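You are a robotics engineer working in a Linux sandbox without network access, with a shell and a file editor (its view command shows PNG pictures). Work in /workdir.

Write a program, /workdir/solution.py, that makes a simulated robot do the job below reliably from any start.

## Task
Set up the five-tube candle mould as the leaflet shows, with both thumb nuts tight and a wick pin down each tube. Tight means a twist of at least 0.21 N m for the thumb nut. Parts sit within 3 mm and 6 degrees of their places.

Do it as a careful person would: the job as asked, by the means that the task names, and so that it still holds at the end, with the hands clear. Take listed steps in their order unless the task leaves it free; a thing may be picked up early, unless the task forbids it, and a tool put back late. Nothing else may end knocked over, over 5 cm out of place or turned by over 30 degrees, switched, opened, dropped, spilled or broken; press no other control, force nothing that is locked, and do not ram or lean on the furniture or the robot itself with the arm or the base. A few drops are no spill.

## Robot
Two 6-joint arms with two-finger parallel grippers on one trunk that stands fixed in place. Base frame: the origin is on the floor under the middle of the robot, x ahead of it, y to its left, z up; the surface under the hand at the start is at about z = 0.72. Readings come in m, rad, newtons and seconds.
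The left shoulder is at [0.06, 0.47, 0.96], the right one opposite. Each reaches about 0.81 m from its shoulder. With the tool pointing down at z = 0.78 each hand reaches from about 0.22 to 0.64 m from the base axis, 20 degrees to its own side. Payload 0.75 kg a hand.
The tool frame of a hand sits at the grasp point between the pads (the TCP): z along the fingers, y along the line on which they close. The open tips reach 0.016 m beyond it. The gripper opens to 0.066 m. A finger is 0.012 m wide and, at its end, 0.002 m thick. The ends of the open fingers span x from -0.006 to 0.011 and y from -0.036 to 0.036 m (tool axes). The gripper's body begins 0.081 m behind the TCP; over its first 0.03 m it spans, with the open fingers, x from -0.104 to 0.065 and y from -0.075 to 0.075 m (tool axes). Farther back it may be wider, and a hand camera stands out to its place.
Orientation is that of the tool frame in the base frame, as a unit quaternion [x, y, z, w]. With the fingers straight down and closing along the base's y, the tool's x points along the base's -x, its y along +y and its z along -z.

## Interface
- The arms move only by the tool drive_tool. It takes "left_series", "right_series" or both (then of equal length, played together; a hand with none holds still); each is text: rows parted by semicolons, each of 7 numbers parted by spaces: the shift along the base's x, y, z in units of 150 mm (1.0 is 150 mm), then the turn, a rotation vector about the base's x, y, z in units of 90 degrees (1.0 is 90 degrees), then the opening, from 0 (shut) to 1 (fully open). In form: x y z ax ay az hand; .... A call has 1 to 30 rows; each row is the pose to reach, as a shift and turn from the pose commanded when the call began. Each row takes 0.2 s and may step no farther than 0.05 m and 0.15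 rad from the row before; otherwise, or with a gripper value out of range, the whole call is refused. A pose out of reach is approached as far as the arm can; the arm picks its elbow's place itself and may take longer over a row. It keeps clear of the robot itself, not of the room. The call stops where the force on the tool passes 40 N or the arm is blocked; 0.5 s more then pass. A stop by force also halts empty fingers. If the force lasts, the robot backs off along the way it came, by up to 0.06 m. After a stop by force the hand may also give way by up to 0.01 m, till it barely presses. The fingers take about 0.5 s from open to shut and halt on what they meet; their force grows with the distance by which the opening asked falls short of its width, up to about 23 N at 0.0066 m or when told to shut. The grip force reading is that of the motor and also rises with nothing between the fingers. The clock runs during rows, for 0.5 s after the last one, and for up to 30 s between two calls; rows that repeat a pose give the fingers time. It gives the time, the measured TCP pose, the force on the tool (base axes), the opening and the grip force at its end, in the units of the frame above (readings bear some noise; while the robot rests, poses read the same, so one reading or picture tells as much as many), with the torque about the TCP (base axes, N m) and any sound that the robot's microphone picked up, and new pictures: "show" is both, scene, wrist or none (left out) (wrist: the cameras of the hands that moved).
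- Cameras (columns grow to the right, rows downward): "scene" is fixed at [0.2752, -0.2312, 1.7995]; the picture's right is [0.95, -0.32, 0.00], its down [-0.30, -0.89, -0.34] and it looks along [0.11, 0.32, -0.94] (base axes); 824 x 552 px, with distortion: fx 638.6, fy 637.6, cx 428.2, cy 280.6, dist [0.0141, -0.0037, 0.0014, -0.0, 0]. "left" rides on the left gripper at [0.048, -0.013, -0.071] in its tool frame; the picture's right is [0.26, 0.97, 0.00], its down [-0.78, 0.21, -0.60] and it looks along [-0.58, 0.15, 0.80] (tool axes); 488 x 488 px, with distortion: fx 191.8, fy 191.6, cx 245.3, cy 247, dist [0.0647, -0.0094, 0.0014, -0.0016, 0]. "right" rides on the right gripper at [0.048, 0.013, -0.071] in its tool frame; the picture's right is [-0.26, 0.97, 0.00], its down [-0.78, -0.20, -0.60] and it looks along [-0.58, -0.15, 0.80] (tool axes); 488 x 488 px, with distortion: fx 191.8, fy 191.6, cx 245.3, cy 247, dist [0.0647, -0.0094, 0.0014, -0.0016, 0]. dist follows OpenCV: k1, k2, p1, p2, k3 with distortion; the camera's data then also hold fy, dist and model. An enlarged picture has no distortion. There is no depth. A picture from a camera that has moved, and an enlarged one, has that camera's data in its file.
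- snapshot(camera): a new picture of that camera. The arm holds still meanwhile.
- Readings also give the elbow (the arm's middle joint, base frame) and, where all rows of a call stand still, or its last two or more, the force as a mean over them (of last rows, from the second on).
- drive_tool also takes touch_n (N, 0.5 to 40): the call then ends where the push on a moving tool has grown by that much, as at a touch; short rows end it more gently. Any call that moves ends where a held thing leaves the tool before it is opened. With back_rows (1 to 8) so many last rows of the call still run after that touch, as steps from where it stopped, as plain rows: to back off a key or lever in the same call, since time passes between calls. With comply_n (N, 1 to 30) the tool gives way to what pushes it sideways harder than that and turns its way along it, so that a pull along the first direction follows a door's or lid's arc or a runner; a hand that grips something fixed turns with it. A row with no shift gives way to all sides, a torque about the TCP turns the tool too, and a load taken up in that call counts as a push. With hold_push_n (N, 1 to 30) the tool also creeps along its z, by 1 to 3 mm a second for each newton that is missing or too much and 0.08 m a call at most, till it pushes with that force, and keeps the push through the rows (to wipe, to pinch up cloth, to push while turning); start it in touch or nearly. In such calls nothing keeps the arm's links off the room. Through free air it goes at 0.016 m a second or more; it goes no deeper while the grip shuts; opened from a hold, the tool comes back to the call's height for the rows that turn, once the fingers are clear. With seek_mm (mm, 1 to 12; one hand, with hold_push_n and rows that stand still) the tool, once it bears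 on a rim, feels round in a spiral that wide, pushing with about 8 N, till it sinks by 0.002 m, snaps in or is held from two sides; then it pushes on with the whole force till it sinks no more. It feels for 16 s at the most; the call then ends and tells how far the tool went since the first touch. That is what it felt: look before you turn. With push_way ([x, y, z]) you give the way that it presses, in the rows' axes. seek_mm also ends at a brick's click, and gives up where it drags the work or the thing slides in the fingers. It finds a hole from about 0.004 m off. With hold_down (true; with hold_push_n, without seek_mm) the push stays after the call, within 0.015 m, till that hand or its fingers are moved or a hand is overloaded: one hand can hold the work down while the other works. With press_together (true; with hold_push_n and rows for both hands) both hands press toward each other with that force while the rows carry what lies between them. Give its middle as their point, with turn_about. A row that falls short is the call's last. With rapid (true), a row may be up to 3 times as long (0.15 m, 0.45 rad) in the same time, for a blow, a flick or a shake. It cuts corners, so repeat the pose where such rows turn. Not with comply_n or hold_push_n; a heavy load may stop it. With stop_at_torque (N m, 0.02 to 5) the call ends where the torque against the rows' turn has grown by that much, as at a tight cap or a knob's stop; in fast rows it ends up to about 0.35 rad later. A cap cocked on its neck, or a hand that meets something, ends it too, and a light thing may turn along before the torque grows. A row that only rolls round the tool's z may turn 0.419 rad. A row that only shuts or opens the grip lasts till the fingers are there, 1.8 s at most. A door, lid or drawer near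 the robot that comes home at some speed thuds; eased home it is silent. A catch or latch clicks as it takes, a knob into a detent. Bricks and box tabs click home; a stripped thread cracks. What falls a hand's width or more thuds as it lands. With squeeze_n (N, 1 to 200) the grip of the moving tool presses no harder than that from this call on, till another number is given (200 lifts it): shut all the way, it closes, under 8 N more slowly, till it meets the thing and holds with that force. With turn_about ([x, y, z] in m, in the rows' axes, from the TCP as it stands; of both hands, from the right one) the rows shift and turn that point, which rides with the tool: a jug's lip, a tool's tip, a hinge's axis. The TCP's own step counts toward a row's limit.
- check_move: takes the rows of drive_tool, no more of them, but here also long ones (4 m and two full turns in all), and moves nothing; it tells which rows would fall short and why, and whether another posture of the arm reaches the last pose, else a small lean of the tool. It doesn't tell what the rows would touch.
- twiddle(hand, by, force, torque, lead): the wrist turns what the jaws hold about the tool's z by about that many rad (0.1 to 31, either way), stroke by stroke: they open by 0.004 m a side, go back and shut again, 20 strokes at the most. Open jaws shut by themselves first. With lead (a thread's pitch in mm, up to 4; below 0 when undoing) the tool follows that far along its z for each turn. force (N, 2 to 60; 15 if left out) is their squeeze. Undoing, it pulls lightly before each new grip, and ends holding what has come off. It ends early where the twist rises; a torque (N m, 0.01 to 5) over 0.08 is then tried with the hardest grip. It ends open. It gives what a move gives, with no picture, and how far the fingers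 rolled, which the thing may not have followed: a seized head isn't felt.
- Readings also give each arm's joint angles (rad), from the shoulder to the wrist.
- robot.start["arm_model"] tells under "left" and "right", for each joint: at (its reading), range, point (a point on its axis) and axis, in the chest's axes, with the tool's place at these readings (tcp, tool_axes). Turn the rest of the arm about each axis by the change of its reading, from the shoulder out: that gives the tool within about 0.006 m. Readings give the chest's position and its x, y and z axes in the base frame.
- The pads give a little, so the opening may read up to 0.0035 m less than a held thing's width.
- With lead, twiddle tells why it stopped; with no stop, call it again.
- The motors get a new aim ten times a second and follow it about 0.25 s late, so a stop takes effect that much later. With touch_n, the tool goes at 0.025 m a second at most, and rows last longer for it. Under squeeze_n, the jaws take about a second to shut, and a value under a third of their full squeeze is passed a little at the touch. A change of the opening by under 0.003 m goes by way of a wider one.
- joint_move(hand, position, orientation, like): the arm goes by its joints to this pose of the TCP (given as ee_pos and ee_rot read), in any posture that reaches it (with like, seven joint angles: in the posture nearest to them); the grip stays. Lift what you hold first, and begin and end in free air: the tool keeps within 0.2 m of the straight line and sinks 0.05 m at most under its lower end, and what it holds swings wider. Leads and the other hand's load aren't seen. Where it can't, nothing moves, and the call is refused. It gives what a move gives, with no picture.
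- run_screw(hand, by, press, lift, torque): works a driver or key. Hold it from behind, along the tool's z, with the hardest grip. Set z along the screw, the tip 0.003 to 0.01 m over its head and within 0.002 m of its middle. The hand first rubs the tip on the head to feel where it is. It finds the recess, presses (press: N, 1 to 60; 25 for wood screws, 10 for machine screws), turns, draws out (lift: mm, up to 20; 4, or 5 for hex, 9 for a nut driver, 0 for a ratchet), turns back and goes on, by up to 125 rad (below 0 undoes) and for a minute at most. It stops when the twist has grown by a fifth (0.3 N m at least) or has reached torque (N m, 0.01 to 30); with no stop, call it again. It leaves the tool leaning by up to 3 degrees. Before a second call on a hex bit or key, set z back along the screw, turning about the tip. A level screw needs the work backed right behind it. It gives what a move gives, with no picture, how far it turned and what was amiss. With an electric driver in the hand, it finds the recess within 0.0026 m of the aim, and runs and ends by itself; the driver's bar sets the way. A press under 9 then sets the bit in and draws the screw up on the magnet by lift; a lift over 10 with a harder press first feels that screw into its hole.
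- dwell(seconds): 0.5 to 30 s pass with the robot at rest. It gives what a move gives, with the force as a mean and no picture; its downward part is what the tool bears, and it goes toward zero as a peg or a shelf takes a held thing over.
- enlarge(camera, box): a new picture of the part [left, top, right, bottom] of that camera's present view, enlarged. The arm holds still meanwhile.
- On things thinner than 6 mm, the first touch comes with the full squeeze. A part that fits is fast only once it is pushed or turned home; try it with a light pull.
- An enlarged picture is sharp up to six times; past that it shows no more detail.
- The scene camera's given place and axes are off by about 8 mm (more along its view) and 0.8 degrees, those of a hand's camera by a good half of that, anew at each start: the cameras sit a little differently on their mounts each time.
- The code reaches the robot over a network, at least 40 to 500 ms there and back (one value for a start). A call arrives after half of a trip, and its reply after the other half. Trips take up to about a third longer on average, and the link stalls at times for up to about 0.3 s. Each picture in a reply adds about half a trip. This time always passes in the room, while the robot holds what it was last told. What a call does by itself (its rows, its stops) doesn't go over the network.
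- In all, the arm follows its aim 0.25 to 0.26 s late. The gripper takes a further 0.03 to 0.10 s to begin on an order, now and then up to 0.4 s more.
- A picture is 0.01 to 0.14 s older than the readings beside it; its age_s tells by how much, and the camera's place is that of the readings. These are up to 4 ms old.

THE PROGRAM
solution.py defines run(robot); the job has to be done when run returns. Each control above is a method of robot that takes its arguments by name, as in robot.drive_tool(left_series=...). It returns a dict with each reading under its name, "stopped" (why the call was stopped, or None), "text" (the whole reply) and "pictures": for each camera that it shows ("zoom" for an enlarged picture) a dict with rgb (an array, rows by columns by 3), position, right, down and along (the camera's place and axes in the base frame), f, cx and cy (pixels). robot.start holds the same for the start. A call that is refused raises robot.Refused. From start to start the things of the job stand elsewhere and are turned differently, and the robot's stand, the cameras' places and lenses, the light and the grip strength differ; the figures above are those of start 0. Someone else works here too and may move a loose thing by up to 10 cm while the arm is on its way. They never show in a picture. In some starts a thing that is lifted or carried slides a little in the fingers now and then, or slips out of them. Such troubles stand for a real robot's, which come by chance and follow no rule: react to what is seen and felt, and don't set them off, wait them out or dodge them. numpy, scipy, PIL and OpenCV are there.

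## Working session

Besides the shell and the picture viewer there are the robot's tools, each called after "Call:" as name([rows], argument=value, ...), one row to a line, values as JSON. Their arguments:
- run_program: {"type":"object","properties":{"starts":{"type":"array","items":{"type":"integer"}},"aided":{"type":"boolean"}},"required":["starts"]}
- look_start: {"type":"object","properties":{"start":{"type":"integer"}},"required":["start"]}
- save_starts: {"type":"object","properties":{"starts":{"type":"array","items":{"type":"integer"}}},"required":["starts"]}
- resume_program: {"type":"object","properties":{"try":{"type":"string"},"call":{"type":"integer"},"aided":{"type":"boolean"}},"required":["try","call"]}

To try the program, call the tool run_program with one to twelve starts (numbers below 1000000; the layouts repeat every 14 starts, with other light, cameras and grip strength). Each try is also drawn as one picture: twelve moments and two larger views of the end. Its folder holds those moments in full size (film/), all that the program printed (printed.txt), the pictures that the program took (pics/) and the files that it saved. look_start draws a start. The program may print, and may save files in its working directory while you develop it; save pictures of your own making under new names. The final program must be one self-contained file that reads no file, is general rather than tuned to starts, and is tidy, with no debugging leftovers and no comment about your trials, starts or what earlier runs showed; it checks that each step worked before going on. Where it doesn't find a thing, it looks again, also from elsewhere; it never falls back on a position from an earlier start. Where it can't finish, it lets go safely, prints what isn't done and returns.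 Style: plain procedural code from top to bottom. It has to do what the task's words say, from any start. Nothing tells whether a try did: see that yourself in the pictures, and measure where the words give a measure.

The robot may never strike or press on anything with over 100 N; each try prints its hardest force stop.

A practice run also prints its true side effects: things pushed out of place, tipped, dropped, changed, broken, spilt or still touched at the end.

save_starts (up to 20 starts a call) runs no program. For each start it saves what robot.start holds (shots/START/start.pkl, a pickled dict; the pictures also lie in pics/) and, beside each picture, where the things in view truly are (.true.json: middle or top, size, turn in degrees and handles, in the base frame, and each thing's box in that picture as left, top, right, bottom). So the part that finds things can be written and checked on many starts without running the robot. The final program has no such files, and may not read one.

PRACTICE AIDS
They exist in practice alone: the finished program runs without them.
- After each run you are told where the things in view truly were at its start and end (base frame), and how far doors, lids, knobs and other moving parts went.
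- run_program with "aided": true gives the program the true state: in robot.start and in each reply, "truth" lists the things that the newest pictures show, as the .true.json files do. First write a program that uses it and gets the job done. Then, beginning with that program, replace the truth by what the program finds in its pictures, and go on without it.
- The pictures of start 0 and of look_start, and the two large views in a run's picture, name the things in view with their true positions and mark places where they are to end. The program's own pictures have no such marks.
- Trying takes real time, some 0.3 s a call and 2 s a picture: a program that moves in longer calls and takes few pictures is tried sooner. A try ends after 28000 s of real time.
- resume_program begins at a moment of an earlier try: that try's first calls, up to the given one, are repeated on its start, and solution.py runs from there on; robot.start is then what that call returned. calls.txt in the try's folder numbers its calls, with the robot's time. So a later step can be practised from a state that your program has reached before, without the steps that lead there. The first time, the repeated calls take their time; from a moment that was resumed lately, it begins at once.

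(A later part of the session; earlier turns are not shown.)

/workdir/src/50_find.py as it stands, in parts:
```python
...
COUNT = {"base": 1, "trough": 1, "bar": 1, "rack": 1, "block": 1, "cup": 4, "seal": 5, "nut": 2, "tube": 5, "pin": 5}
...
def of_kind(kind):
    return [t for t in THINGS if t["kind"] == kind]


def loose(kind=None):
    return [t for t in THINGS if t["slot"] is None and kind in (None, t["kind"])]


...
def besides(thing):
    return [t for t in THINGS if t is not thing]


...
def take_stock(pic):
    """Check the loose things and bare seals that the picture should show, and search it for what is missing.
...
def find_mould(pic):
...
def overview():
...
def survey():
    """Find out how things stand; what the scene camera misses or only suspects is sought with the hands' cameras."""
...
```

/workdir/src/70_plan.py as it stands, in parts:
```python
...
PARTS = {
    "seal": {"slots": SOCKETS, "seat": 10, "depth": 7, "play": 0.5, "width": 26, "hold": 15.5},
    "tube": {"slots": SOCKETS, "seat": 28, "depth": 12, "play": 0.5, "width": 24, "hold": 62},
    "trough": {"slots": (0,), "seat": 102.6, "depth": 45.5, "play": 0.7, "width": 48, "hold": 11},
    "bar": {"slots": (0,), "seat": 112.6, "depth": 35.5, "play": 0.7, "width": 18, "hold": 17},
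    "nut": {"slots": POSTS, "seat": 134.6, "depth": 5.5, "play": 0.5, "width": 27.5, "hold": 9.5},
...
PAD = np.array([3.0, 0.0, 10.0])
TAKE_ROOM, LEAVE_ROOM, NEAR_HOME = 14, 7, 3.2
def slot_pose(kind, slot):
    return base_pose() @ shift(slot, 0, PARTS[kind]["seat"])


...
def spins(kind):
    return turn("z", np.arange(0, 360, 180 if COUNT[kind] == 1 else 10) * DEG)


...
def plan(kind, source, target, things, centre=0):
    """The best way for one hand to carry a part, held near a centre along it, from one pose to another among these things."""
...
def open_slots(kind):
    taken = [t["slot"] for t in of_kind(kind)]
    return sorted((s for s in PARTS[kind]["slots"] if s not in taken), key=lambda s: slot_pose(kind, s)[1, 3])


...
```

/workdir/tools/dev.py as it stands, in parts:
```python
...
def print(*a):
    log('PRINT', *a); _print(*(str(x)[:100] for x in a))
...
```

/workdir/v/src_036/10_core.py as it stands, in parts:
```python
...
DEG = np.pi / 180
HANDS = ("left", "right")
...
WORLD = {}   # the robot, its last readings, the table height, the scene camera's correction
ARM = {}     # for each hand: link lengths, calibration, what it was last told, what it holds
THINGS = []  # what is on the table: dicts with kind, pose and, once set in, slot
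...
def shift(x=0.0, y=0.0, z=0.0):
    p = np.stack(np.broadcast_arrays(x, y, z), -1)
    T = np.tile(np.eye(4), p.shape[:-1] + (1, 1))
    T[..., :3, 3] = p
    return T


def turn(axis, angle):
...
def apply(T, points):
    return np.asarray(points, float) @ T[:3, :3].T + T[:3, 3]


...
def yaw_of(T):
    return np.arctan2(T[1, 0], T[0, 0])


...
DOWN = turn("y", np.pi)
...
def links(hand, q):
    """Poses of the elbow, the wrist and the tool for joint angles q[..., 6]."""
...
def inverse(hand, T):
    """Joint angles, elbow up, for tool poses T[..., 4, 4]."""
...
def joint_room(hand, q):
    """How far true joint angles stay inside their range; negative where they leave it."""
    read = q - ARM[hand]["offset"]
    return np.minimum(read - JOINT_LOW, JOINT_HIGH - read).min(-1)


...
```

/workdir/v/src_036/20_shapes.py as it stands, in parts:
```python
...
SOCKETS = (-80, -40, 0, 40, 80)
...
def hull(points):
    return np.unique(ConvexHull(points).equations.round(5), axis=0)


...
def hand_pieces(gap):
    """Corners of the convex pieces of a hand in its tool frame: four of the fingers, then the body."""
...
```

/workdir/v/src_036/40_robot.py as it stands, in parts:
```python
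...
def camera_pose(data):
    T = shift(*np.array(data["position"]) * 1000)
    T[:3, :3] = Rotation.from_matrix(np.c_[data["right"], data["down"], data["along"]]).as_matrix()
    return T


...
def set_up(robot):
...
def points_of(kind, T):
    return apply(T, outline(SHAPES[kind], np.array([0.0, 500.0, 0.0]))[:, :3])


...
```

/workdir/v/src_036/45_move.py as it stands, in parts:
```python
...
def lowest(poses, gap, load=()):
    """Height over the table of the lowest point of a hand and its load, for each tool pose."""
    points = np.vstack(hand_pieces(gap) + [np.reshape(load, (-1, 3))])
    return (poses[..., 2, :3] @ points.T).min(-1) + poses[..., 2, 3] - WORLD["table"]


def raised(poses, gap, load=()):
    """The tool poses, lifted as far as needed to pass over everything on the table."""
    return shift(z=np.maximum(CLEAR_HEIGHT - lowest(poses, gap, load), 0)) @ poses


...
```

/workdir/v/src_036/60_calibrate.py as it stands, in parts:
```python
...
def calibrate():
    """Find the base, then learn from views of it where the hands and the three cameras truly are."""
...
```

```bash
cd /workdir && sed -n 851,1157p solution.py; cat tools/t_cal.py | head -40
```

```text
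def bed_of(thing):
    """The frame on the table over which a thing rests, x along it."""
    return thing["pose"] @ inv(RESTS[thing["kind"]][thing["rest"]][0])


def colour_mask(rgb, kind):
    low, high, pale, strong = COLOURS[kind]
    hue, saturation, value = cv2.split(cv2.cvtColor(rgb.astype("f4") / 255, cv2.COLOR_RGB2HSV))
    tinted = ((hue - low) % 360 <= high - low) & (saturation >= pale) & (saturation <= strong) & (value > 0.02)
    washed_out = (value > 0.93) & (saturation < 0.1) & (kind in ("bar", "nut", "rack", "block"))
    return tinted | washed_out | (value < 0.6) & (saturation < 0.1) & (value > 0.02) & (kind == "base")


def coloured(kind, points):
    return points[:, 2] > (100 if kind == "pin" else -1)


def colour_share(pic, thing):
    """How much of a thing's area in the picture has its colour; of a pin, the head counts."""
    area, points = np.zeros(pic["rgb"].shape[:2], "u1"), points_of(thing["kind"], np.eye(4))
    points = apply(thing["pose"], points[coloured(thing["kind"], points)])
    cv2.fillConvexPoly(area, cv2.convexHull(project(pic, points).astype("i4")), 1)
    return (area & colour_mask(pic["rgb"], thing["kind"])).sum() / (area.sum() + 1)


def top_view(pic, z, step):
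    """The picture laid onto a level plane (rows along x, columns along y), and the points of its pixels."""
    (x0, y0), (x1, y1) = pic.get("area", ((130, -600), (880, 680)))
    x, y = np.meshgrid(np.arange(x0, x1, step), np.arange(y0, y1, step), indexing="ij")
    points = np.dstack([x, y, np.full(x.shape, z)])
    pixel = norm(points[len(x) // 2].mean(0) - pic["pose"][:3, 3]) / pic["f"]
    smooth = cv2.GaussianBlur(pic["rgb"], (0, 0), max(0.3, 0.35 * step / pixel))
    return cv2.remap(smooth, project(pic, points).astype("f4"), None, cv2.INTER_LINEAR), points


def template(kind, T, eye, step):
    """Kernels for the edge directions and the coloured area of a thing, as seen on the level plane through the origin."""
    form, local_eye = SHAPES[kind], apply(inv(T), eye)
    flatten = np.vstack([np.eye(2), -eye[:2] / eye[2]])
    edges = outline(form, local_eye)
    if lean_of(T) > 1:
        edges = edges[~hidden(edges[:, :3], local_eye, form["solids"], -0.15)]
        edges = edges[np.unique(apply(T, edges[:, :3]) @ flatten // 2, axis=0, return_index=True)[1]]
    else:
        edges = edges[np.abs(apply(T, edges[:, :3])[:, 2] - 4.25) < 9.75]
    cells = (apply(T, edges[:, :3]) @ flatten / step).round().astype("i4")
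    half = np.abs(cells).max() + 1
    cells += half
    angles = 2 * np.arctan2(*(edges[:, 3:] @ T[:3, :3].T @ flatten).T[::-1])
    kernel = np.zeros((3, 2 * half + 1, 2 * half + 1), "f4")
    np.add.at(kernel[0], tuple(cells.T), np.cos(angles) / len(cells))
    np.add.at(kernel[1], tuple(cells.T), -np.sin(angles) / len(cells))
    cv2.fillConvexPoly(kernel[2], cv2.convexHull(cells[coloured(kind, edges), ::-1].copy()), 1)
    return kernel


def changed_parts(pic):
    """A mask of where the scene camera's picture differs from the first one, with a margin."""
    first = WORLD.setdefault("first overview", pic)
    scale = pic["f"] / first["f"]
    warp = np.c_[np.eye(2) * scale, pic["centre"] - first["centre"] * scale]
    before = cv2.warpAffine(first["rgb"], warp, pic["rgb"].shape[1::-1])
    change = np.log((cv2.blur(pic["rgb"], (3, 3)) + np.float32(25)) / (cv2.blur(before, (3, 3)) + np.float32(25)))
    change = np.abs(change - cv2.blur(change, (121, 121))).max(2) > 0.16
    margin = int(20 * pic["f"] / norm((pic["pose"] - base_pose())[:3, 3]))
    return cv2.blur(change.astype("f4"), (2 * margin + 1,) * 2) > 0.005


def may_have_fallen(kind, pose):
    """Whether the scene camera has seen a change where a part would lie, or can't see that place of the work area."""
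    pic = WORLD["overview"]
    pixels = project(pic, apply(pose, visible_edges(pic, SHAPES[kind], pose, THINGS)[:, :3])).astype(int)
    return pic["changed"][pixels[:, 1], pixels[:, 0]].mean() > 0.4 if len(pixels) > 20 else abs(pose[1, 3] - 45) < 525


def candidates(pic, kind, known, n, way=0):
    """The n likeliest poses of a thing that rests in the given way, by edges that no known thing explains."""
    rest, height, _ = RESTS[kind][way]
    z, lying = WORLD["table"] + height, abs(rest[2, 2]) < 0.5
    step = 2.5 if COUNT[kind] == 1 else 1.5 if lying else 1.0
    view, points = top_view(pic, z, step)
    field = edge_directions(view, 0.7)
    for thing in known:
        edges = visible_edges(pic, SHAPES[thing["kind"]], thing["pose"])
        ends = np.stack([apply(thing["pose"], edges[:, :3] + s * edges[:, 3:]) for s in (-2, 2)], 1)
        cells = (onto_plane(pic, project(pic, ends), z) - points[0, 0])[..., 1::-1] / step
        cv2.polylines(field, list(cells.round().astype("i4")), False, (0, 0), 2)
    eye = pic["pose"][:3, 3] - points.mean((0, 1)) if way else np.array([0.01, 0.01, 1000.0])
    if lying or kind in ("rack", "block"):
        yaws = np.arange(0, 360, 4)
    else:
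        yaws = np.arange(0, 180, 2) if COUNT[kind] == 1 else [0]
    colour = colour_mask(view, kind).astype("f4")
    best, best_yaw = np.full(colour.shape, -1, "f4"), np.zeros(colour.shape)
    for yaw in np.multiply(yaws, DEG):
        kernel = template(kind, shift(z=-height) @ turn("z", yaw) @ rest, eye, step)
        share = cv2.filter2D(colour, -1, kernel[2] / kernel[2].sum())
        votes = sum(cv2.filter2D(field[..., i], -1, kernel[i]) for i in (0, 1)) * np.minimum(0.3 + 1.4 * share, 1)
        best_yaw[votes > best] = yaw
        best = np.maximum(best, votes)
    on_table = (points[..., 0] > STAND_EDGE[0] - 12) & (points[..., 0] < LEAFLET_X + 140)
    peaks = np.argwhere((best == maximum_filter(best, 15)) & (best > 0.25) & on_table)
    poses = [shift(*points[p][:2], WORLD["table"]) @ turn("z", best_yaw[p]) @ rest
             for p in sorted(map(tuple, peaks), key=lambda p: -best[p])[:100]]
    return [pose for pose in poses if not way or may_have_fallen(kind, pose)][:n]


def of_kind(kind):
    return [t for t in THINGS if t["kind"] == kind]


def loose(kind=None):
    return [t for t in THINGS if t["slot"] is None and kind in (None, t["kind"])]


def forget(thing):
    THINGS[:] = besides(thing)
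    WORLD["lost"].append(thing)


def besides(thing):
    return [t for t in THINGS if t is not thing]


def base_pose():
    return of_kind("base")[0]["pose"]


def mould_shape():
    return merged([(t["kind"], t["seat"]) for t in THINGS if t["slot"] is not None])


def set_base(pose):
    for thing in THINGS:
        if thing["slot"] is not None:
            thing["pose"] = pose @ thing["seat"]


def middle_of(kind, pose):
    points = points_of(kind, pose)
    return (points.min(0) + points.max(0)) / 2


def impossible(kind, pose):
    """Whether a thing at this pose would reach into the table or a known thing, be a drawing, or a pin on its tip."""
    points, (x, y, _) = points_of(kind, pose), middle_of(kind, pose)
    far_edge = LEAFLET_X + (0 if kind == "tube" and lean_of(pose) > 1 else 70)
    if kind in PARTS and x > far_edge and abs(y) < 260 or points[:, 2].min() < WORLD["table"] - 25:
        return True
    if kind == "pin":
        return lean_of(pose) < 0.5 and any(norm((t["pose"] - pose)[:2, 3]) > 75 for t in of_kind("block"))
    points = np.vstack([points, (points + points.mean(0)) / 2])
    for other in THINGS:
        if lean_of(pose) > 1 or {kind, other["kind"]} not in ({"tube", "rack"}, {"block", "pin"}):
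            local = apply(inv(other["pose"]), points + 3 * UP)
            if any(((local @ s[:, :3].T + s[:, 3]).max(1) < -2).sum() > 3 for s in SHAPES[other["kind"]]["solids"]):
                return True
    return False


def rest_doubt(thing, across, up, pitch=2.0):
    """How far the pose of a resting thing may be off; pitch is for the length of a fallen one."""
    kind = thing["kind"]
    rest, height, _ = RESTS[kind][thing["rest"]]
    spin = 8 if kind == "nut" else 1.5
    if thing["rest"]:
        roll = 0.3 if COUNT[kind] > 1 and abs(rest[2, 2]) < 0.5 else 2.0
        return spread(across, across, 2.5 * up, roll, pitch, spin + 0.5, inv(rest))
    lean = 2.0 if kind == "pin" else 0.4
    return spread(across, across, up, lean, lean, spin, shift(z=height * 0.85))


def seat_fit(pic, kind, slot, others):
    """The best fit of a part in its seat or on its way down there."""
    doubt = spread(1, 1, 1.5, 1.5, 1.5, 8 if kind == "nut" else 0.5, shift(z=PARTS[kind]["hold"]))
    heights = np.arange(0, min(PARTS[kind]["depth"] + THREAD, 40), 4)
    return max((fit([pic], SHAPES[kind], shift(z=height) @ slot_pose(kind, slot), doubt, others, 12) for height in heights),
               key=lambda found: found["score"])


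def askew_fit(pic, kind, place):
    """The best fit of a small round part that is seen at a place, whichever way it points and on whatever it lies."""
    centre, ray = shift(*middle_of(kind, np.eye(4))), pic["pose"][:3, 3] - place
    poses = [shift(*place + ray * lift / ray[2]) @ turn("z", yaw * DEG) @ turn("y", pitch * DEG) @ inv(centre)
             for lift in (2, 18) for pitch in (20, 55, 90, 135) for yaw in range(0, 360, 40)]
    for size, keep in ((1, 6), (0.5, 2), (0.3, 1)):
        fits = [fit([pic], SHAPES[kind], T, spread(6, 6, 6, 14, 14, 3, centre) * size ** 2, THINGS, 12) for T in poses]
        fits = sorted(fits, key=lambda found: -found["score"] * min(found["count"], 70))[:keep]
        poses = [found["pose"] for found in fits]
    rest = int(np.digitize(lean_of(poses[0]) / DEG, (55, 135)))
    return dict(fits[0], kind=kind, slot=None, rest=rest, score=fits[0]["score"] - 0.05)


def search(pic, kind, thorough):
    """Where things of a kind may be that aren't known yet, best first.

    A thorough search also tries seated and fallen ones, and those that lie on top of the rack or the base.
    """
    hits = []
    for way in range(len(RESTS[kind]) if thorough else 1):
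        hints = [t["pose"] for t in pic.get("hints", ()) if t["kind"] == kind and t["rest"] == way]
        for pose in candidates(pic, kind, THINGS, 4 if thorough else COUNT[kind] + 7, way) + hints:
            if (way or thorough and COUNT[kind] == 1) and impossible(kind, pose):
                ray = pic["pose"][:3, 3] - middle_of(kind, pose)
                pose = shift(*ray * 20 / ray[2]) @ pose
            thing = {"kind": kind, "pose": pose, "rest": way, "slot": None}
            found = fit([pic], SHAPES[kind], pose, rest_doubt(thing, 2, 1 if way else 2.5), THINGS, 8)
            if way and kind in ("pin", "bar", "trough") and found["score"] < 0.6:
                leaning = fit([pic], SHAPES[kind], pose, rest_doubt(thing, 9, 9, 12), THINGS, 100)
                found = leaning if leaning["score"] > found["score"] + 0.1 else found
            thing.update(found)
            if not impossible(kind, thing["pose"]) and not (way and kind == "pin" and colour_share(pic, thing) < 0.2):
                hits.append(thing)
    for slot in open_slots(kind) if thorough else ():
        hits.append(dict(seat_fit(pic, kind, slot, THINGS), kind=kind, rest=0, slot=None))
    for pin in [t for t in WORLD["lost"] if t["kind"] == kind == "pin" and "home" in t and not t["rest"]][-1:]:
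        for height in (20, 40):
            stuck = fit([pic], SHAPES[kind], shift(z=height) @ pin["home"], spread(1.5, 1.5, 6, 6, 6, 1), THINGS, 100)
            hits.append(dict(stuck, kind=kind, rest=0, slot=None))
    if "tool" in pic and kind in ("seal", "nut") and all(hit["score"] < 0.58 for hit in hits):
        hits = [hit for hit in hits if colour_share(pic, hit) > 0.25]
        for hit in sorted(hits, key=lambda hit: -hit["score"] * colour_share(pic, hit))[:1]:
            found = askew_fit(pic, kind, middle_of(kind, hit["pose"]))
            if colour_share(pic, found) > 0.5 and may_have_fallen(kind, found["pose"]):
                hits.append(found)
    hits = [hit for hit in hits if hit["count"] > max(24, (0.12 if hit["rest"] else 0.25) * len(SHAPES[kind]["edges"]))]
    return sorted(hits, key=lambda hit: -hit["score"])


def least_score(thing):
    """The score from which a fit shows that a thing is there; lying down, the bright parts mirror the table."""
    return 0.38 if thing["rest"] and thing["kind"] in ("pin", "tube") else 0.48


def in_plain_view(pic, thing):
    form, pose = SHAPES[thing["kind"]], thing["pose"]
    return (in_frame(pic, project(pic, points_of(thing["kind"], pose))).all()
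            and len(visible_edges(pic, form, pose, besides(thing))) > 0.4 * len(form["edges"]))


def take_stock(pic):
    """Check the loose things and bare seals that the picture should show, and search it for what is missing.

    A part that has been lost may have fallen over, so only a hand's camera is trusted to find it again.
    """
    for seal in of_kind("seal"):
        if seal["slot"] in open_slots("tube") and "tool" not in pic and in_plain_view(pic, seal):
            if seat_fit(pic, "seal", seal["slot"], besides(seal))["score"] < 0.45:
                forget(seal)
    for thing in loose():
        if in_plain_view(pic, thing) and all(ARM[hand]["held"] is not thing for hand in HANDS):
            found = fit([pic], SHAPES[thing["kind"]], thing["pose"], rest_doubt(thing, 2.5, 1.5), besides(thing), 8)
            thing["pose"] = found["pose"]
            if found["score"] < least_score(thing) - 0.15 * ("tool" in pic):
                forget(thing)
    for kind, count in COUNT.items():
        close = "tool" in pic and kind in PARTS
        if len(of_kind(kind)) < count and (close or not any(t["kind"] == kind in PARTS for t in WORLD["lost"])):
            for hit in search(pic, kind, close):
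                apart = [norm(middle_of(kind, hit["pose"]) - middle_of(kind, t["pose"])) for t in of_kind(kind)]
                if hit["score"] > least_score(hit) and len(apart) < count and min(apart, default=99) > 20:
                    THINGS.append(dict(hit, eye=pic["pose"][:3, 3]))


def find_mould(pic):
    form, pose = mould_shape(), base_pose()
    doubt = spread(4, 4, 0.3, 0.05, 0.05, 1.5)
    fits = [fit([pic], form, pose, doubt, loose())]
    if fits[0]["score"] < 0.4:
        for T in candidates(pic, "base", loose(), 4):
            fits.append(fit([pic], form, T @ turn("z", np.pi * round(yaw_of(inv(T) @ pose) / np.pi)), doubt, loose()))
    found = max(fits, key=lambda f: f["score"])
    if found["score"] >= 0.4:
        set_base(upright(found["pose"]))


def table_points():
    x, y = np.meshgrid(np.arange(190, 780, 15), np.arange(-480, 570, 15))
    return np.c_[x.ravel(), y.ravel(), np.full(x.size, WORLD["table"] + 20)]


def overview():
    for hand in HANDS:
        park(hand)
        if ARM[hand]["held"]:
            ARM[hand]["held"]["pose"] = tool_pose(hand) @ ARM[hand]["held"]["in_hand"]
    WORLD["overview"] = mosaic("scene", table_points(), 3)
    return WORLD["overview"]


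def nearest_hand(pose):
    return min(HANDS, key=lambda hand: norm(pose[:2, 3] - ARM[hand]["shoulder"][:2]))


def hover(hand, place):
    """Bring the hand's camera high over a place on the table, but not over the robot's stand, which would hide it."""
    place = np.array([max(place[0], STAND_EDGE[0] + 35), place[1]])
    outward = np.arctan2(*(place - ARM[hand]["shoulder"][:2])[::-1])
    tools = shift(*place, WORLD["table"]) @ turn("z", outward) @ turn("y", np.arange(0, -60, -5) * DEG) @ DOWN
    tools = raised(tools @ shift(40, 0, -270), FULL_GAP)
    park(HANDS[hand == "left"])
    rise(hand)
    ARM[hand]["gap"] = FULL_GAP
    travel(hand, tools[np.minimum(joint_room(hand, inverse(hand, tools)), 0.1).argmax()])


def look_closer(place, reach=170, hints=()):
exec(open('tools/off.py').read())
import types
cv2.setNumThreads(1)
M=pickle.load(open('v/mos.pkl','rb')); ims=[]
def pic_of(l,h):
    WORLD['readings']=dict(l['last']); WORLD['robot'].enlarge=lambda **k:l['reply']; return enlarged(h,[0,0,1,1])
for run in sorted(glob.glob('runs/004*')+glob.glob('runs/005*'))[int(sys.argv[1]):int(sys.argv[2])]:
    D=pickle.load(open(run+'/log.pkl','rb')); set_up(types.SimpleNamespace(start=D['start'])); s=int(run.split('start')[1])
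    pic,tr=M[s]; tb=[t for t in tr if t['name']=='mould base'][0]
    T=candidates(pic,'base',np.eye(4),16,[],1)[0][1]; base=T; S=[]; t0=time.time(); sc=[]
    for h in HANDS:
        for i,l in enumerate([l for l in D['log'] if l['tag']=='w'+h][::3 if '004' in run else 1]):
            p=pic_of(l,h); k=1 if i<2 else .6
            r=fit([p],SHAPES['base'],base,spread(*k*np.array([10,10,10,3,3,3]),frame=inv(base)@p['pose']),draws=60); sc.append(r['score'])
            if r['score']>.4: S.append((h,p,r)); base=solve_calibration(S,T)
    print(s,np.array(sc).min().round(2),'base err',base[:3,3]-np.array(tb['centre'])*1000+[0,0,74],round((yaw_of(base)/DEG-tb['yaw']+90)%180-90,1),'t %.0f'%(time.time()-t0))
    for h in HANDS:
        E=[]
        for l in [l for l in D['log'] if l['tag']=='w'+h]:
            p=pic_of(l,h); r=fit([p],SHAPES['base'],base,spread(2,2,1,.2,.2,.5),draws=4); E.append(to_vector(inv(base)@r['pose'])*[1,1,1,57,57,57])
        print('  ',h,ARM[h]['offset']/DEG,to_vector(ARM[h]['remount'])*[1,1,1,57,57,57],'rms',np.sqrt((np.array(E)**2).mean(0)))
        for l in [l for l in D['log'] if l['tag']=='tips' and l['args']['camera']==h][1:2]:
            p=pic_of(l,h); im=p['rgb'][...,::-1].copy()
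            for P in hand_pieces(finger_gap(h))[:4]:
                cv2.polylines(im,[cv2.convexHull(project(p,apply(p['tool'],P)).round().astype('i4'))],True,(0,255,255),1)
            ims.append(im[100:400])
if ims: cv2.imwrite('v/a.jpg',tile(ims[:12],4))
```

```bash
cd /workdir && cat > tools/rebuild.py <<'E'
# rebuild.py run : calibration and first stock from a try's saved pictures
exec(open('tools/off.py').read())
import types,copy
cv2.setNumThreads(1)
def key(p): return int(os.path.basename(p).split('_')[0])
def load(f):
    d=json.load(open(f[:-3]+'json')); d['rgb']=cv2.imread(f)[...,::-1].copy(); d['file']=os.path.basename(f); return d
def open_run(run):
    global FILES,POS
    D='runs/%s/pics/'%run; FILES=[f for f in sorted(glob.glob(D+'*.png'),key=key) if key(f)]; POS=[0]
    ST=pickle.load(open('shots/%s/start.pkl'%run.split('start')[1],'rb'))
    set_up(types.SimpleNamespace(start=ST))
    for h in HANDS: ARM[h]['q']=_read_joints(h)
_read_joints=read_joints
def read_joints(h): return ARM[h]['q'] if 'q' in ARM[h] else _read_joints(h)
def finger_gap(h): return ARM[h]['gap']
def travel(h,goal): ARM[h]['parked']=False; ARM[h]['q']=inverse(h,raised(goal,ARM[h]['gap']))-ARM[h]['offset']
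def rise(h): pass
def call(control,camera,**k):
    d=load(FILES[POS[0]]); POS[0]+=1
    if camera in HANDS: ARM[camera]['q']=inverse(camera,camera_pose(d)@inv(ARM[camera]['mount']))
    return {'pictures':{'zoom':d,camera:d}}
def scenes(): return [i for i,f in enumerate(FILES) if f.endswith('scene.png')]
def get(run):
    open_run(run); p='v/rb_%s.pkl'%run
    if os.path.exists(p):
        a,t,w=pickle.load(open(p,'rb')); ARM.update(a); THINGS[:]=t; WORLD.update(w); return
    calibrate(); survey()
    pickle.dump((ARM,THINGS,{k:v for k,v in WORLD.items() if k!='robot'}),open(p,'wb'))
if __name__=='__main__' and sys.argv[0].endswith('rebuild.py'):
  for run in sys.argv[1:]:
    get(run); print(run,'table %.1f'%WORLD['table'],[(h,ARM[h]['offset']/DEG) for h in HANDS],POS,[key(FILES[i]) for i in scenes()])
    print(' '.join('%s(%.0f,%.0f/%.0f)'%(t['kind'],*t['pose'][:2,3],yaw_of(t['pose'])/DEG) for t in THINGS),flush=True)
E
```

```text
(no output)
```

Call:
save_starts(starts=[139,140,145])

```text
shots/139: start.pkl, pics/000_scene.true.json, pics/000_right.true.json, pics/000_left.true.json
shots/140: start.pkl, pics/000_scene.true.json, pics/000_right.true.json, pics/000_left.true.json
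shots/145: start.pkl, pics/000_scene.true.json, pics/000_right.true.json, pics/000_left.true.json
```

```bash
cd /workdir && (python3 tools/rebuild.py 042_start140 042_start139 & python3 tools/rebuild.py 042_start145; wait)
```

```text
042_start145 table 719.4 [('left', array([-0.35, -0.25,  0.22, -0.09,  0.14, -0.07])), ('right', array([-1.45, -0.37,  0.44,  4.66, -1.2 , -0.07]))] [36] [4, 67, 309, 522, 535, 548, 559, 570, 581, 592, 603, 614, 625, 636, 647]
base(337,-93/111) trough(583,92/89) bar(665,117/103) rack(623,370/-90) block(541,-173/-89) cup(573,-372/-0) cup(483,-373/-0) cup(483,-463/0) cup(573,-462/0) seal(612,485/-0) seal(429,354/-0) seal(460,471/-0) seal(410,117/0) seal(478,86/0) nut(664,-114/-1) nut(520,-286/-0) tube(495,146/0) tube(396,524/0) tube(523,297/-0) tube(453,210/-0) tube(476,31/0) pin(516,-174/-0) pin(516,-124/-0) pin(567,-199/-0) pin(566,-148/-0) pin(517,-224/-0)
042_start140 table 721.6 [('left', array([ 2.48,  0.46, -0.72, -5.21, -2.67,  2.14])), ('right', array([-0.65, -0.46, -0.02,  0.74, -0.23, -2.48]))] [41] [4, 67, 270, 330, 593, 652, 665, 678, 691, 704, 717, 730, 743, 756, 769, 782, 795]
base(517,93/90) trough(610,91/91) bar(666,104/89) rack(633,360/-91) block(567,-175/-73) cup(568,-380/0) cup(566,-471/0) cup(478,-379/-0) cup(477,-469/-0) seal(708,506/0) seal(533,501/-0) seal(520,383/-0) seal(260,338/0) seal(324,287/0) nut(410,-252/-2) nut(356,-88/1) tube(706,142/-0) tube(723,336/-0) tube(389,102/-0) tube(428,159/0) tube(400,252/-0) pin(542,-182/-0) pin(528,-134/-0) pin(584,-144/-0) pin(598,-192/-0) pin(557,-231/-0)
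042_start139 table 720.0 [('left', array([ 1.46,  0.6 , -0.89, -2.42,  0.82, -3.77])), ('right', array([-0.04,  0.17,  0.02, -1.69,  2.28, -0.4 ]))] [52] [4, 69, 288, 541, 621, 650, 679, 707, 764, 789, 1037, 1060, 1087, 1114, 1141, 1166, 1187, 1212, 1235, 1262, 1287]
base(436,103/83) trough(543,121/88) bar(613,85/96) rack(570,362/-90) seal(455,520/-0) seal(660,427/-0) seal(237,308/0) tube(433,350/0) tube(481,410/0) tube(266,357/0) tube(294,263/0) tube(740,455/-0) pin(581,-145/-0) pin(597,-193/-0) pin(526,-137/0) seal(281,71/0) nut(294,127/0) pin(541,-185/-0) pin(556,-233/-0)
```

```bash
cd /workdir && cat > /tmp/a.py <<'E'
exec(open('tools/rebuild.py').read())
def parts(hand,T,gap,things):
    pieces=hand_pieces(gap); out={}
    e,w,_=links(hand,inverse(hand,T)); e,w=e[:3,3],w[:3,3]
    for kind,P in PTS:
        L=apply(inv(T),P)
        if norm(L,axis=1).min()>450: continue
        for i,s in enumerate(SOL): out['%s/p%d'%(kind,i)]=min(out.get('%s/p%d'%(kind,i),99),(L@s[:,:3].T+s[:,3]).max(1).min())
        P=P[P[:,2]>820]
        if len(P):
            al=np.clip((P-w)@(e-w)/norm(e-w)**2,0,1); out[kind+'/fore']=min(out.get(kind+'/fore',99),norm(P-w-np.outer(al,e-w),axis=1).min()-45)
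    c=np.vstack(pieces); body=apply(T,c[c[:,2]<-65])-[0,0,720]
    out['leaf']=(max(660,T[0,3]+20)+.7*body[:,2]-body[:,0]).min(); out['table']=(body[:,2].min()-12)/3
    return sorted((round(v,1),k) for k,v in out.items())[:3]
def why(th,things):
    global SOL,PTS
    kind=th['kind']; gap=PARTS[kind]['width']+TAKE_ROOM; SOL=[hull(p) for p in hand_pieces(gap)]
    PTS=[(t['kind'],P[P[:,2]>725][::2]) for t in things for P in [points_of(t['kind'],t['pose'])]]
    ways=np.array([(x,t,r) for x in range(-120,121,20) for t in range(-63,64,7) for r in range(-40,41,8)],float)
    G=shift(ways[:,0],0,PARTS[kind]['hold']+abs(ways[:,1])/30+abs(ways[:,2])/4*(kind!='bar'))@turn('x',ways[:,2]*DEG)@turn('y',ways[:,1]*DEG)@DOWN@shift(*-PAD)
    res=[]
    for hand in HANDS:
        for j,S in enumerate(spins(kind)):
            T=th['pose']@S@G; room=joint_room(hand,inverse(hand,T))
            for i in np.flatnonzero(room>0.0):
                hi=shift(z=10)@raised(T[i],gap,points_of(kind,inv(G[i])))
                res.append((parts(hand,T[i],gap,things),hand,ways[i],j,'room %.2f high %.2f low %.1f'%(room[i],joint_room(hand,inverse(hand,hi)),lowest(T[i],gap)),inverse(hand,T[i])))
    res.sort(key=lambda r:-r[0][0][0]); print(kind,th['pose'][:3,3],yaw_of(th['pose'])/DEG,len(res)); seen={}
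    for r in res:
        k=(r[1],r[2][0])
        seen[k]=seen.get(k,0)+1
        if seen[k]<3: print('  ',' '.join('%s %s'%p for p in r[0]),*r[1:])
def seat(kind):
    for t,s in zip(loose(kind),open_slots(kind)): t.update(pose=slot_pose(kind,s),slot=s,seat=shift(s,0,PARTS[kind]['seat']))
if __name__=='__main__' and sys.argv[0]=='/tmp/a.py':
  if sys.argv[1]=='140':
    get('042_start140'); seat('seal'); POS[0]=scenes()[3]; pic=overview(); find_mould(pic); take_stock(pic)
    print(' '.join('%s(%.0f,%.0f/%.0f)'%(t['kind'],*t['pose'][:2,3],yaw_of(t['pose'])/DEG) for t in THINGS if COUNT[t['kind']]==1))
    bar=of_kind('bar')[0]; later=[{"kind": "tube", "pose": slot_pose("tube", slot)} for slot in SOCKETS]+[dict(kind='trough',pose=slot_pose('trough',0))]
    t0=time.time(); print('later',plan('bar',bar['pose'],slot_pose('bar',0),besides(bar)+later)['cost'],'now',plan('bar',bar['pose'],bar['pose'],besides(bar))['cost'],time.time()-t0)
    why(bar,[t for t in besides(bar) if t['kind']!='trough'])
  else:
    get('042_start145'); seat('seal'); seat('tube'); POS[0]=scenes()[-1]; pic=overview(); find_mould(pic); take_stock(pic); WORLD['lost']=[]; take_stock(pic)
    print(' '.join('%s(%.0f,%.0f/%.0f)'%(t['kind'],*t['pose'][:2,3],yaw_of(t['pose'])/DEG) for t in THINGS if COUNT[t['kind']]==1))
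    th=of_kind('trough')[0]; print('now',plan('trough',th['pose'],th['pose'],besides(th))['cost']); why(th,besides(th))
E
(python3 /tmp/a.py 140 > /tmp/140.txt & python3 /tmp/a.py 145; wait; cat /tmp/140.txt); python3 - <<'E'
import cv2, numpy as np, glob, os
def key(p): return int(os.path.basename(p).split('_')[0])
fs=[f for f in sorted(glob.glob('runs/042_start140/pics/*.png'),key=key) if 279<key(f)<375 and not 330<key(f)<340][:15]
fs+=[f for f in sorted(glob.glob('runs/042_start145/pics/*.png'),key=key) if 530<key(f)<548 and not 535<key(f)<543][:3]
ims=[]
for f in fs:
    im=cv2.resize(cv2.imread(f),(320,300)); cv2.putText(im,f[14:17]+' '+os.path.basename(f),(3,18),0,.6,(255,0,255),2); ims.append(im)
ims+=[ims[0]*0]*(-len(ims)%6)
cv2.imwrite('/tmp/m.png',np.vstack([np.hstack(ims[i:i+6]) for i in range(0,len(ims),6)]))
E
```

```text
base(337,-93/111) rack(623,370/-90) block(541,-173/-90) trough(647,65/89) bar(289,226/75)
now inf
trough [646.97  64.63 719.52] 89.0950048857512 312
   18.5 table 41.9 leaf 52.1 rack/p7 left [120.   7. -16.] 0 room 0.01 high -0.23 low -0.3 [ 0.45  1.2   0.64 -0.01  1.    1.99]
   17.5 table 35.9 rack/p6 38.4 leaf left [-120.  -14.   16.] 1 room 0.05 high -0.09 low -0.5 [ 0.42  1.16  0.73  0.15  0.91 -1.27]
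   17.0 table 37.4 leaf 37.7 rack/p7 left [100.  14. -16.] 0 room 0.00 high -0.23 low -0.7 [0.44 1.2  0.65 0.14 0.95 1.9 ]
   17.0 table 36.8 rack/p7 37.4 leaf left [120.  14. -16.] 0 room 0.05 high -0.01 low -0.7 [0.41 1.15 0.75 0.16 0.9  1.85]
   15.8 table 55.2 rack/p7 63.6 leaf left [100.   0. -24.] 0 room 0.02 high -0.23 low -1.9 [ 0.54  1.18  0.69 -0.26  0.92  2.22]
   15.8 table 47.0 rack/p6 63.6 leaf left [-120.    0.   24.] 1 room 0.06 high 0.04 low -1.9 [ 0.52  1.14  0.77 -0.26  0.87 -0.94]
   15.4 table 33.4 leaf 45.2 rack/p6 left [-100.  -21.   16.] 1 room 0.03 high -0.03 low -0.7 [ 0.41  1.17  0.72  0.31  0.87 -1.38]
   14.9 table 56.1 rack/p6 60.4 leaf left [-100.   -7.   24.] 1 room 0.07 high 0.09 low -2.3 [ 0.51  1.13  0.8  -0.12  0.79 -1.04]
   14.9 table 60.4 leaf 75.9 rack/p6 left [-80.  -7.  24.] 1 room 0.01 high -0.23 low -2.3 [ 0.54  1.19  0.68 -0.13  0.85 -1.01]
   14.7 table 45.0 rack/p7 59.9 leaf left [ 80.   7. -24.] 0 room 0.03 high -0.10 low -2.4 [ 0.53  1.17  0.71 -0.13  0.83  2.12]
   13.7 table 56.0 leaf 68.8 rack/p6 left [-80. -14.  24.] 1 room 0.07 high 0.13 low -2.6 [ 0.5   1.14  0.81  0.05  0.72 -1.17]
   13.7 table 56.0 leaf 88.3 rack/p6 left [-60. -14.  24.] 1 room 0.01 high -0.16 low -2.6 [ 0.53  1.19  0.69  0.02  0.78 -1.12]
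   13.3 table 45.3 rack/p7 55.0 leaf left [ 60.  14. -24.] 0 room 0.03 high -0.03 low -2.8 [0.52 1.18 0.72 0.03 0.76 2.01]
   13.3 table 32.5 rack/p7 55.0 leaf left [ 80.  14. -24.] 0 room 0.08 high 0.17 low -2.8 [0.49 1.13 0.83 0.05 0.71 1.96]
   12.2 table 50.5 leaf 78.5 rack/p6 left [-60. -21.  24.] 1 room 0.05 high 0.15 low -2.8 [ 0.49  1.15  0.8   0.23  0.68 -1.32]
   11.5 table 49.1 leaf 53.2 rack/p7 left [ 40.  21. -24.] 0 room 0.01 high -0.00 low -3.1 [0.51 1.2  0.7  0.21 0.72 1.87]
   11.5 table 36.2 rack/p7 49.1 leaf left [ 60.  21. -24.] 0 room 0.06 high 0.18 low -3.1 [0.48 1.15 0.81 0.24 0.67 1.8 ]
   10.6 table 70.7 rack/p7 77.4 leaf left [ 40.   7. -32.] 0 room 0.01 high 0.01 low -4.1 [ 0.61  1.2   0.71 -0.3   0.72  2.31]
   10.4 table 44.1 leaf 84.4 rack/p6 left [-40. -28.  24.] 1 room 0.02 high 0.15 low -2.9 [ 0.48  1.18  0.76  0.43  0.66 -1.48]
   9.7 table 73.1 leaf 99 bar/p0 left [-40. -14.  32.] 1 room 0.06 high 0.20 low -4.3 [ 0.58  1.15  0.82 -0.13  0.58 -0.99]
   9.3 table 72.2 leaf 81.2 rack/p7 left [ 20.  14. -32.] 0 room 0.01 high 0.05 low -4.5 [ 0.6   1.2   0.72 -0.14  0.63  2.17]
   8.3 table 67.2 leaf 94.2 block/p7 left [-20. -21.  32.] 1 room 0.04 high 0.21 low -4.4 [ 0.57  1.17  0.8   0.09  0.52 -1.18]
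   7.7 table 65.9 leaf 69.2 rack/p7 left [ 20.  21. -32.] 0 room 0.04 high 0.24 low -4.8 [0.56 1.16 0.82 0.1  0.51 1.94]
   6.6 table 60.3 leaf 98.5 rack/p6 left [-20. -28.  32.] 1 room 0.05 high 0.33 low -4.5 [ 0.53  1.15  0.87  0.42  0.45 -1.51]
   6.6 table 60.3 leaf 87.5 block/p7 left [  0. -28.  32.] 1 room 0.00 high 0.19 low -4.5 [ 0.56  1.2   0.76  0.34  0.49 -1.41]
   5.8 table 50.5 leaf 72.2 rack/p7 left [  0.  28. -32.] 0 room 0.01 high 0.22 low -4.9 [0.55 1.2  0.77 0.36 0.49 1.71]
   -6.7 block/p4 -5.8 pin/p8 -1.3 block/p5 right [-120.  -21.  -40.] 0 room 0.02 high 0.29 low -5.7 [ 0.64  1.18  0.82 -0.23  0.38 -0.86]
   -22.8 pin/p8 -10.9 block/p4 -1.6 pin/p7 right [120.  21.  40.] 1 room 0.03 high 0.31 low -6.0 [ 0.64  1.18  0.84 -0.22  0.36  2.27]
   -24.8 pin/p8 -13.4 block/p4 -1.4 pin/fore right [-120.  -28.  -40.] 0 room 0.04 high 0.35 low -5.8 [ 0.6   1.16  0.9   0.21  0.26 -1.31]
   -31.2 pin/p8 -13.4 block/p4 -5.3 pin/fore right [120.  28.  40.] 1 room 0.04 high 0.35 low -6.1 [0.6  1.16 0.91 0.24 0.25 1.79]
base(517,93/90) rack(633,360/-91) block(566,-175/-73)
Traceback (most recent call last):
  File "/tmp/a.py", line 39, in <module>
    bar=of_kind('bar')[0]; later=[{"kind": "tube", "pose": slot_pose("tube", slot)} for slot in SOCKETS]+[dict(kind='trough',pose=slot_pose('trough',0))]
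        ~~~~~~~~~~~~~~^^^
IndexError: list index out of range
```

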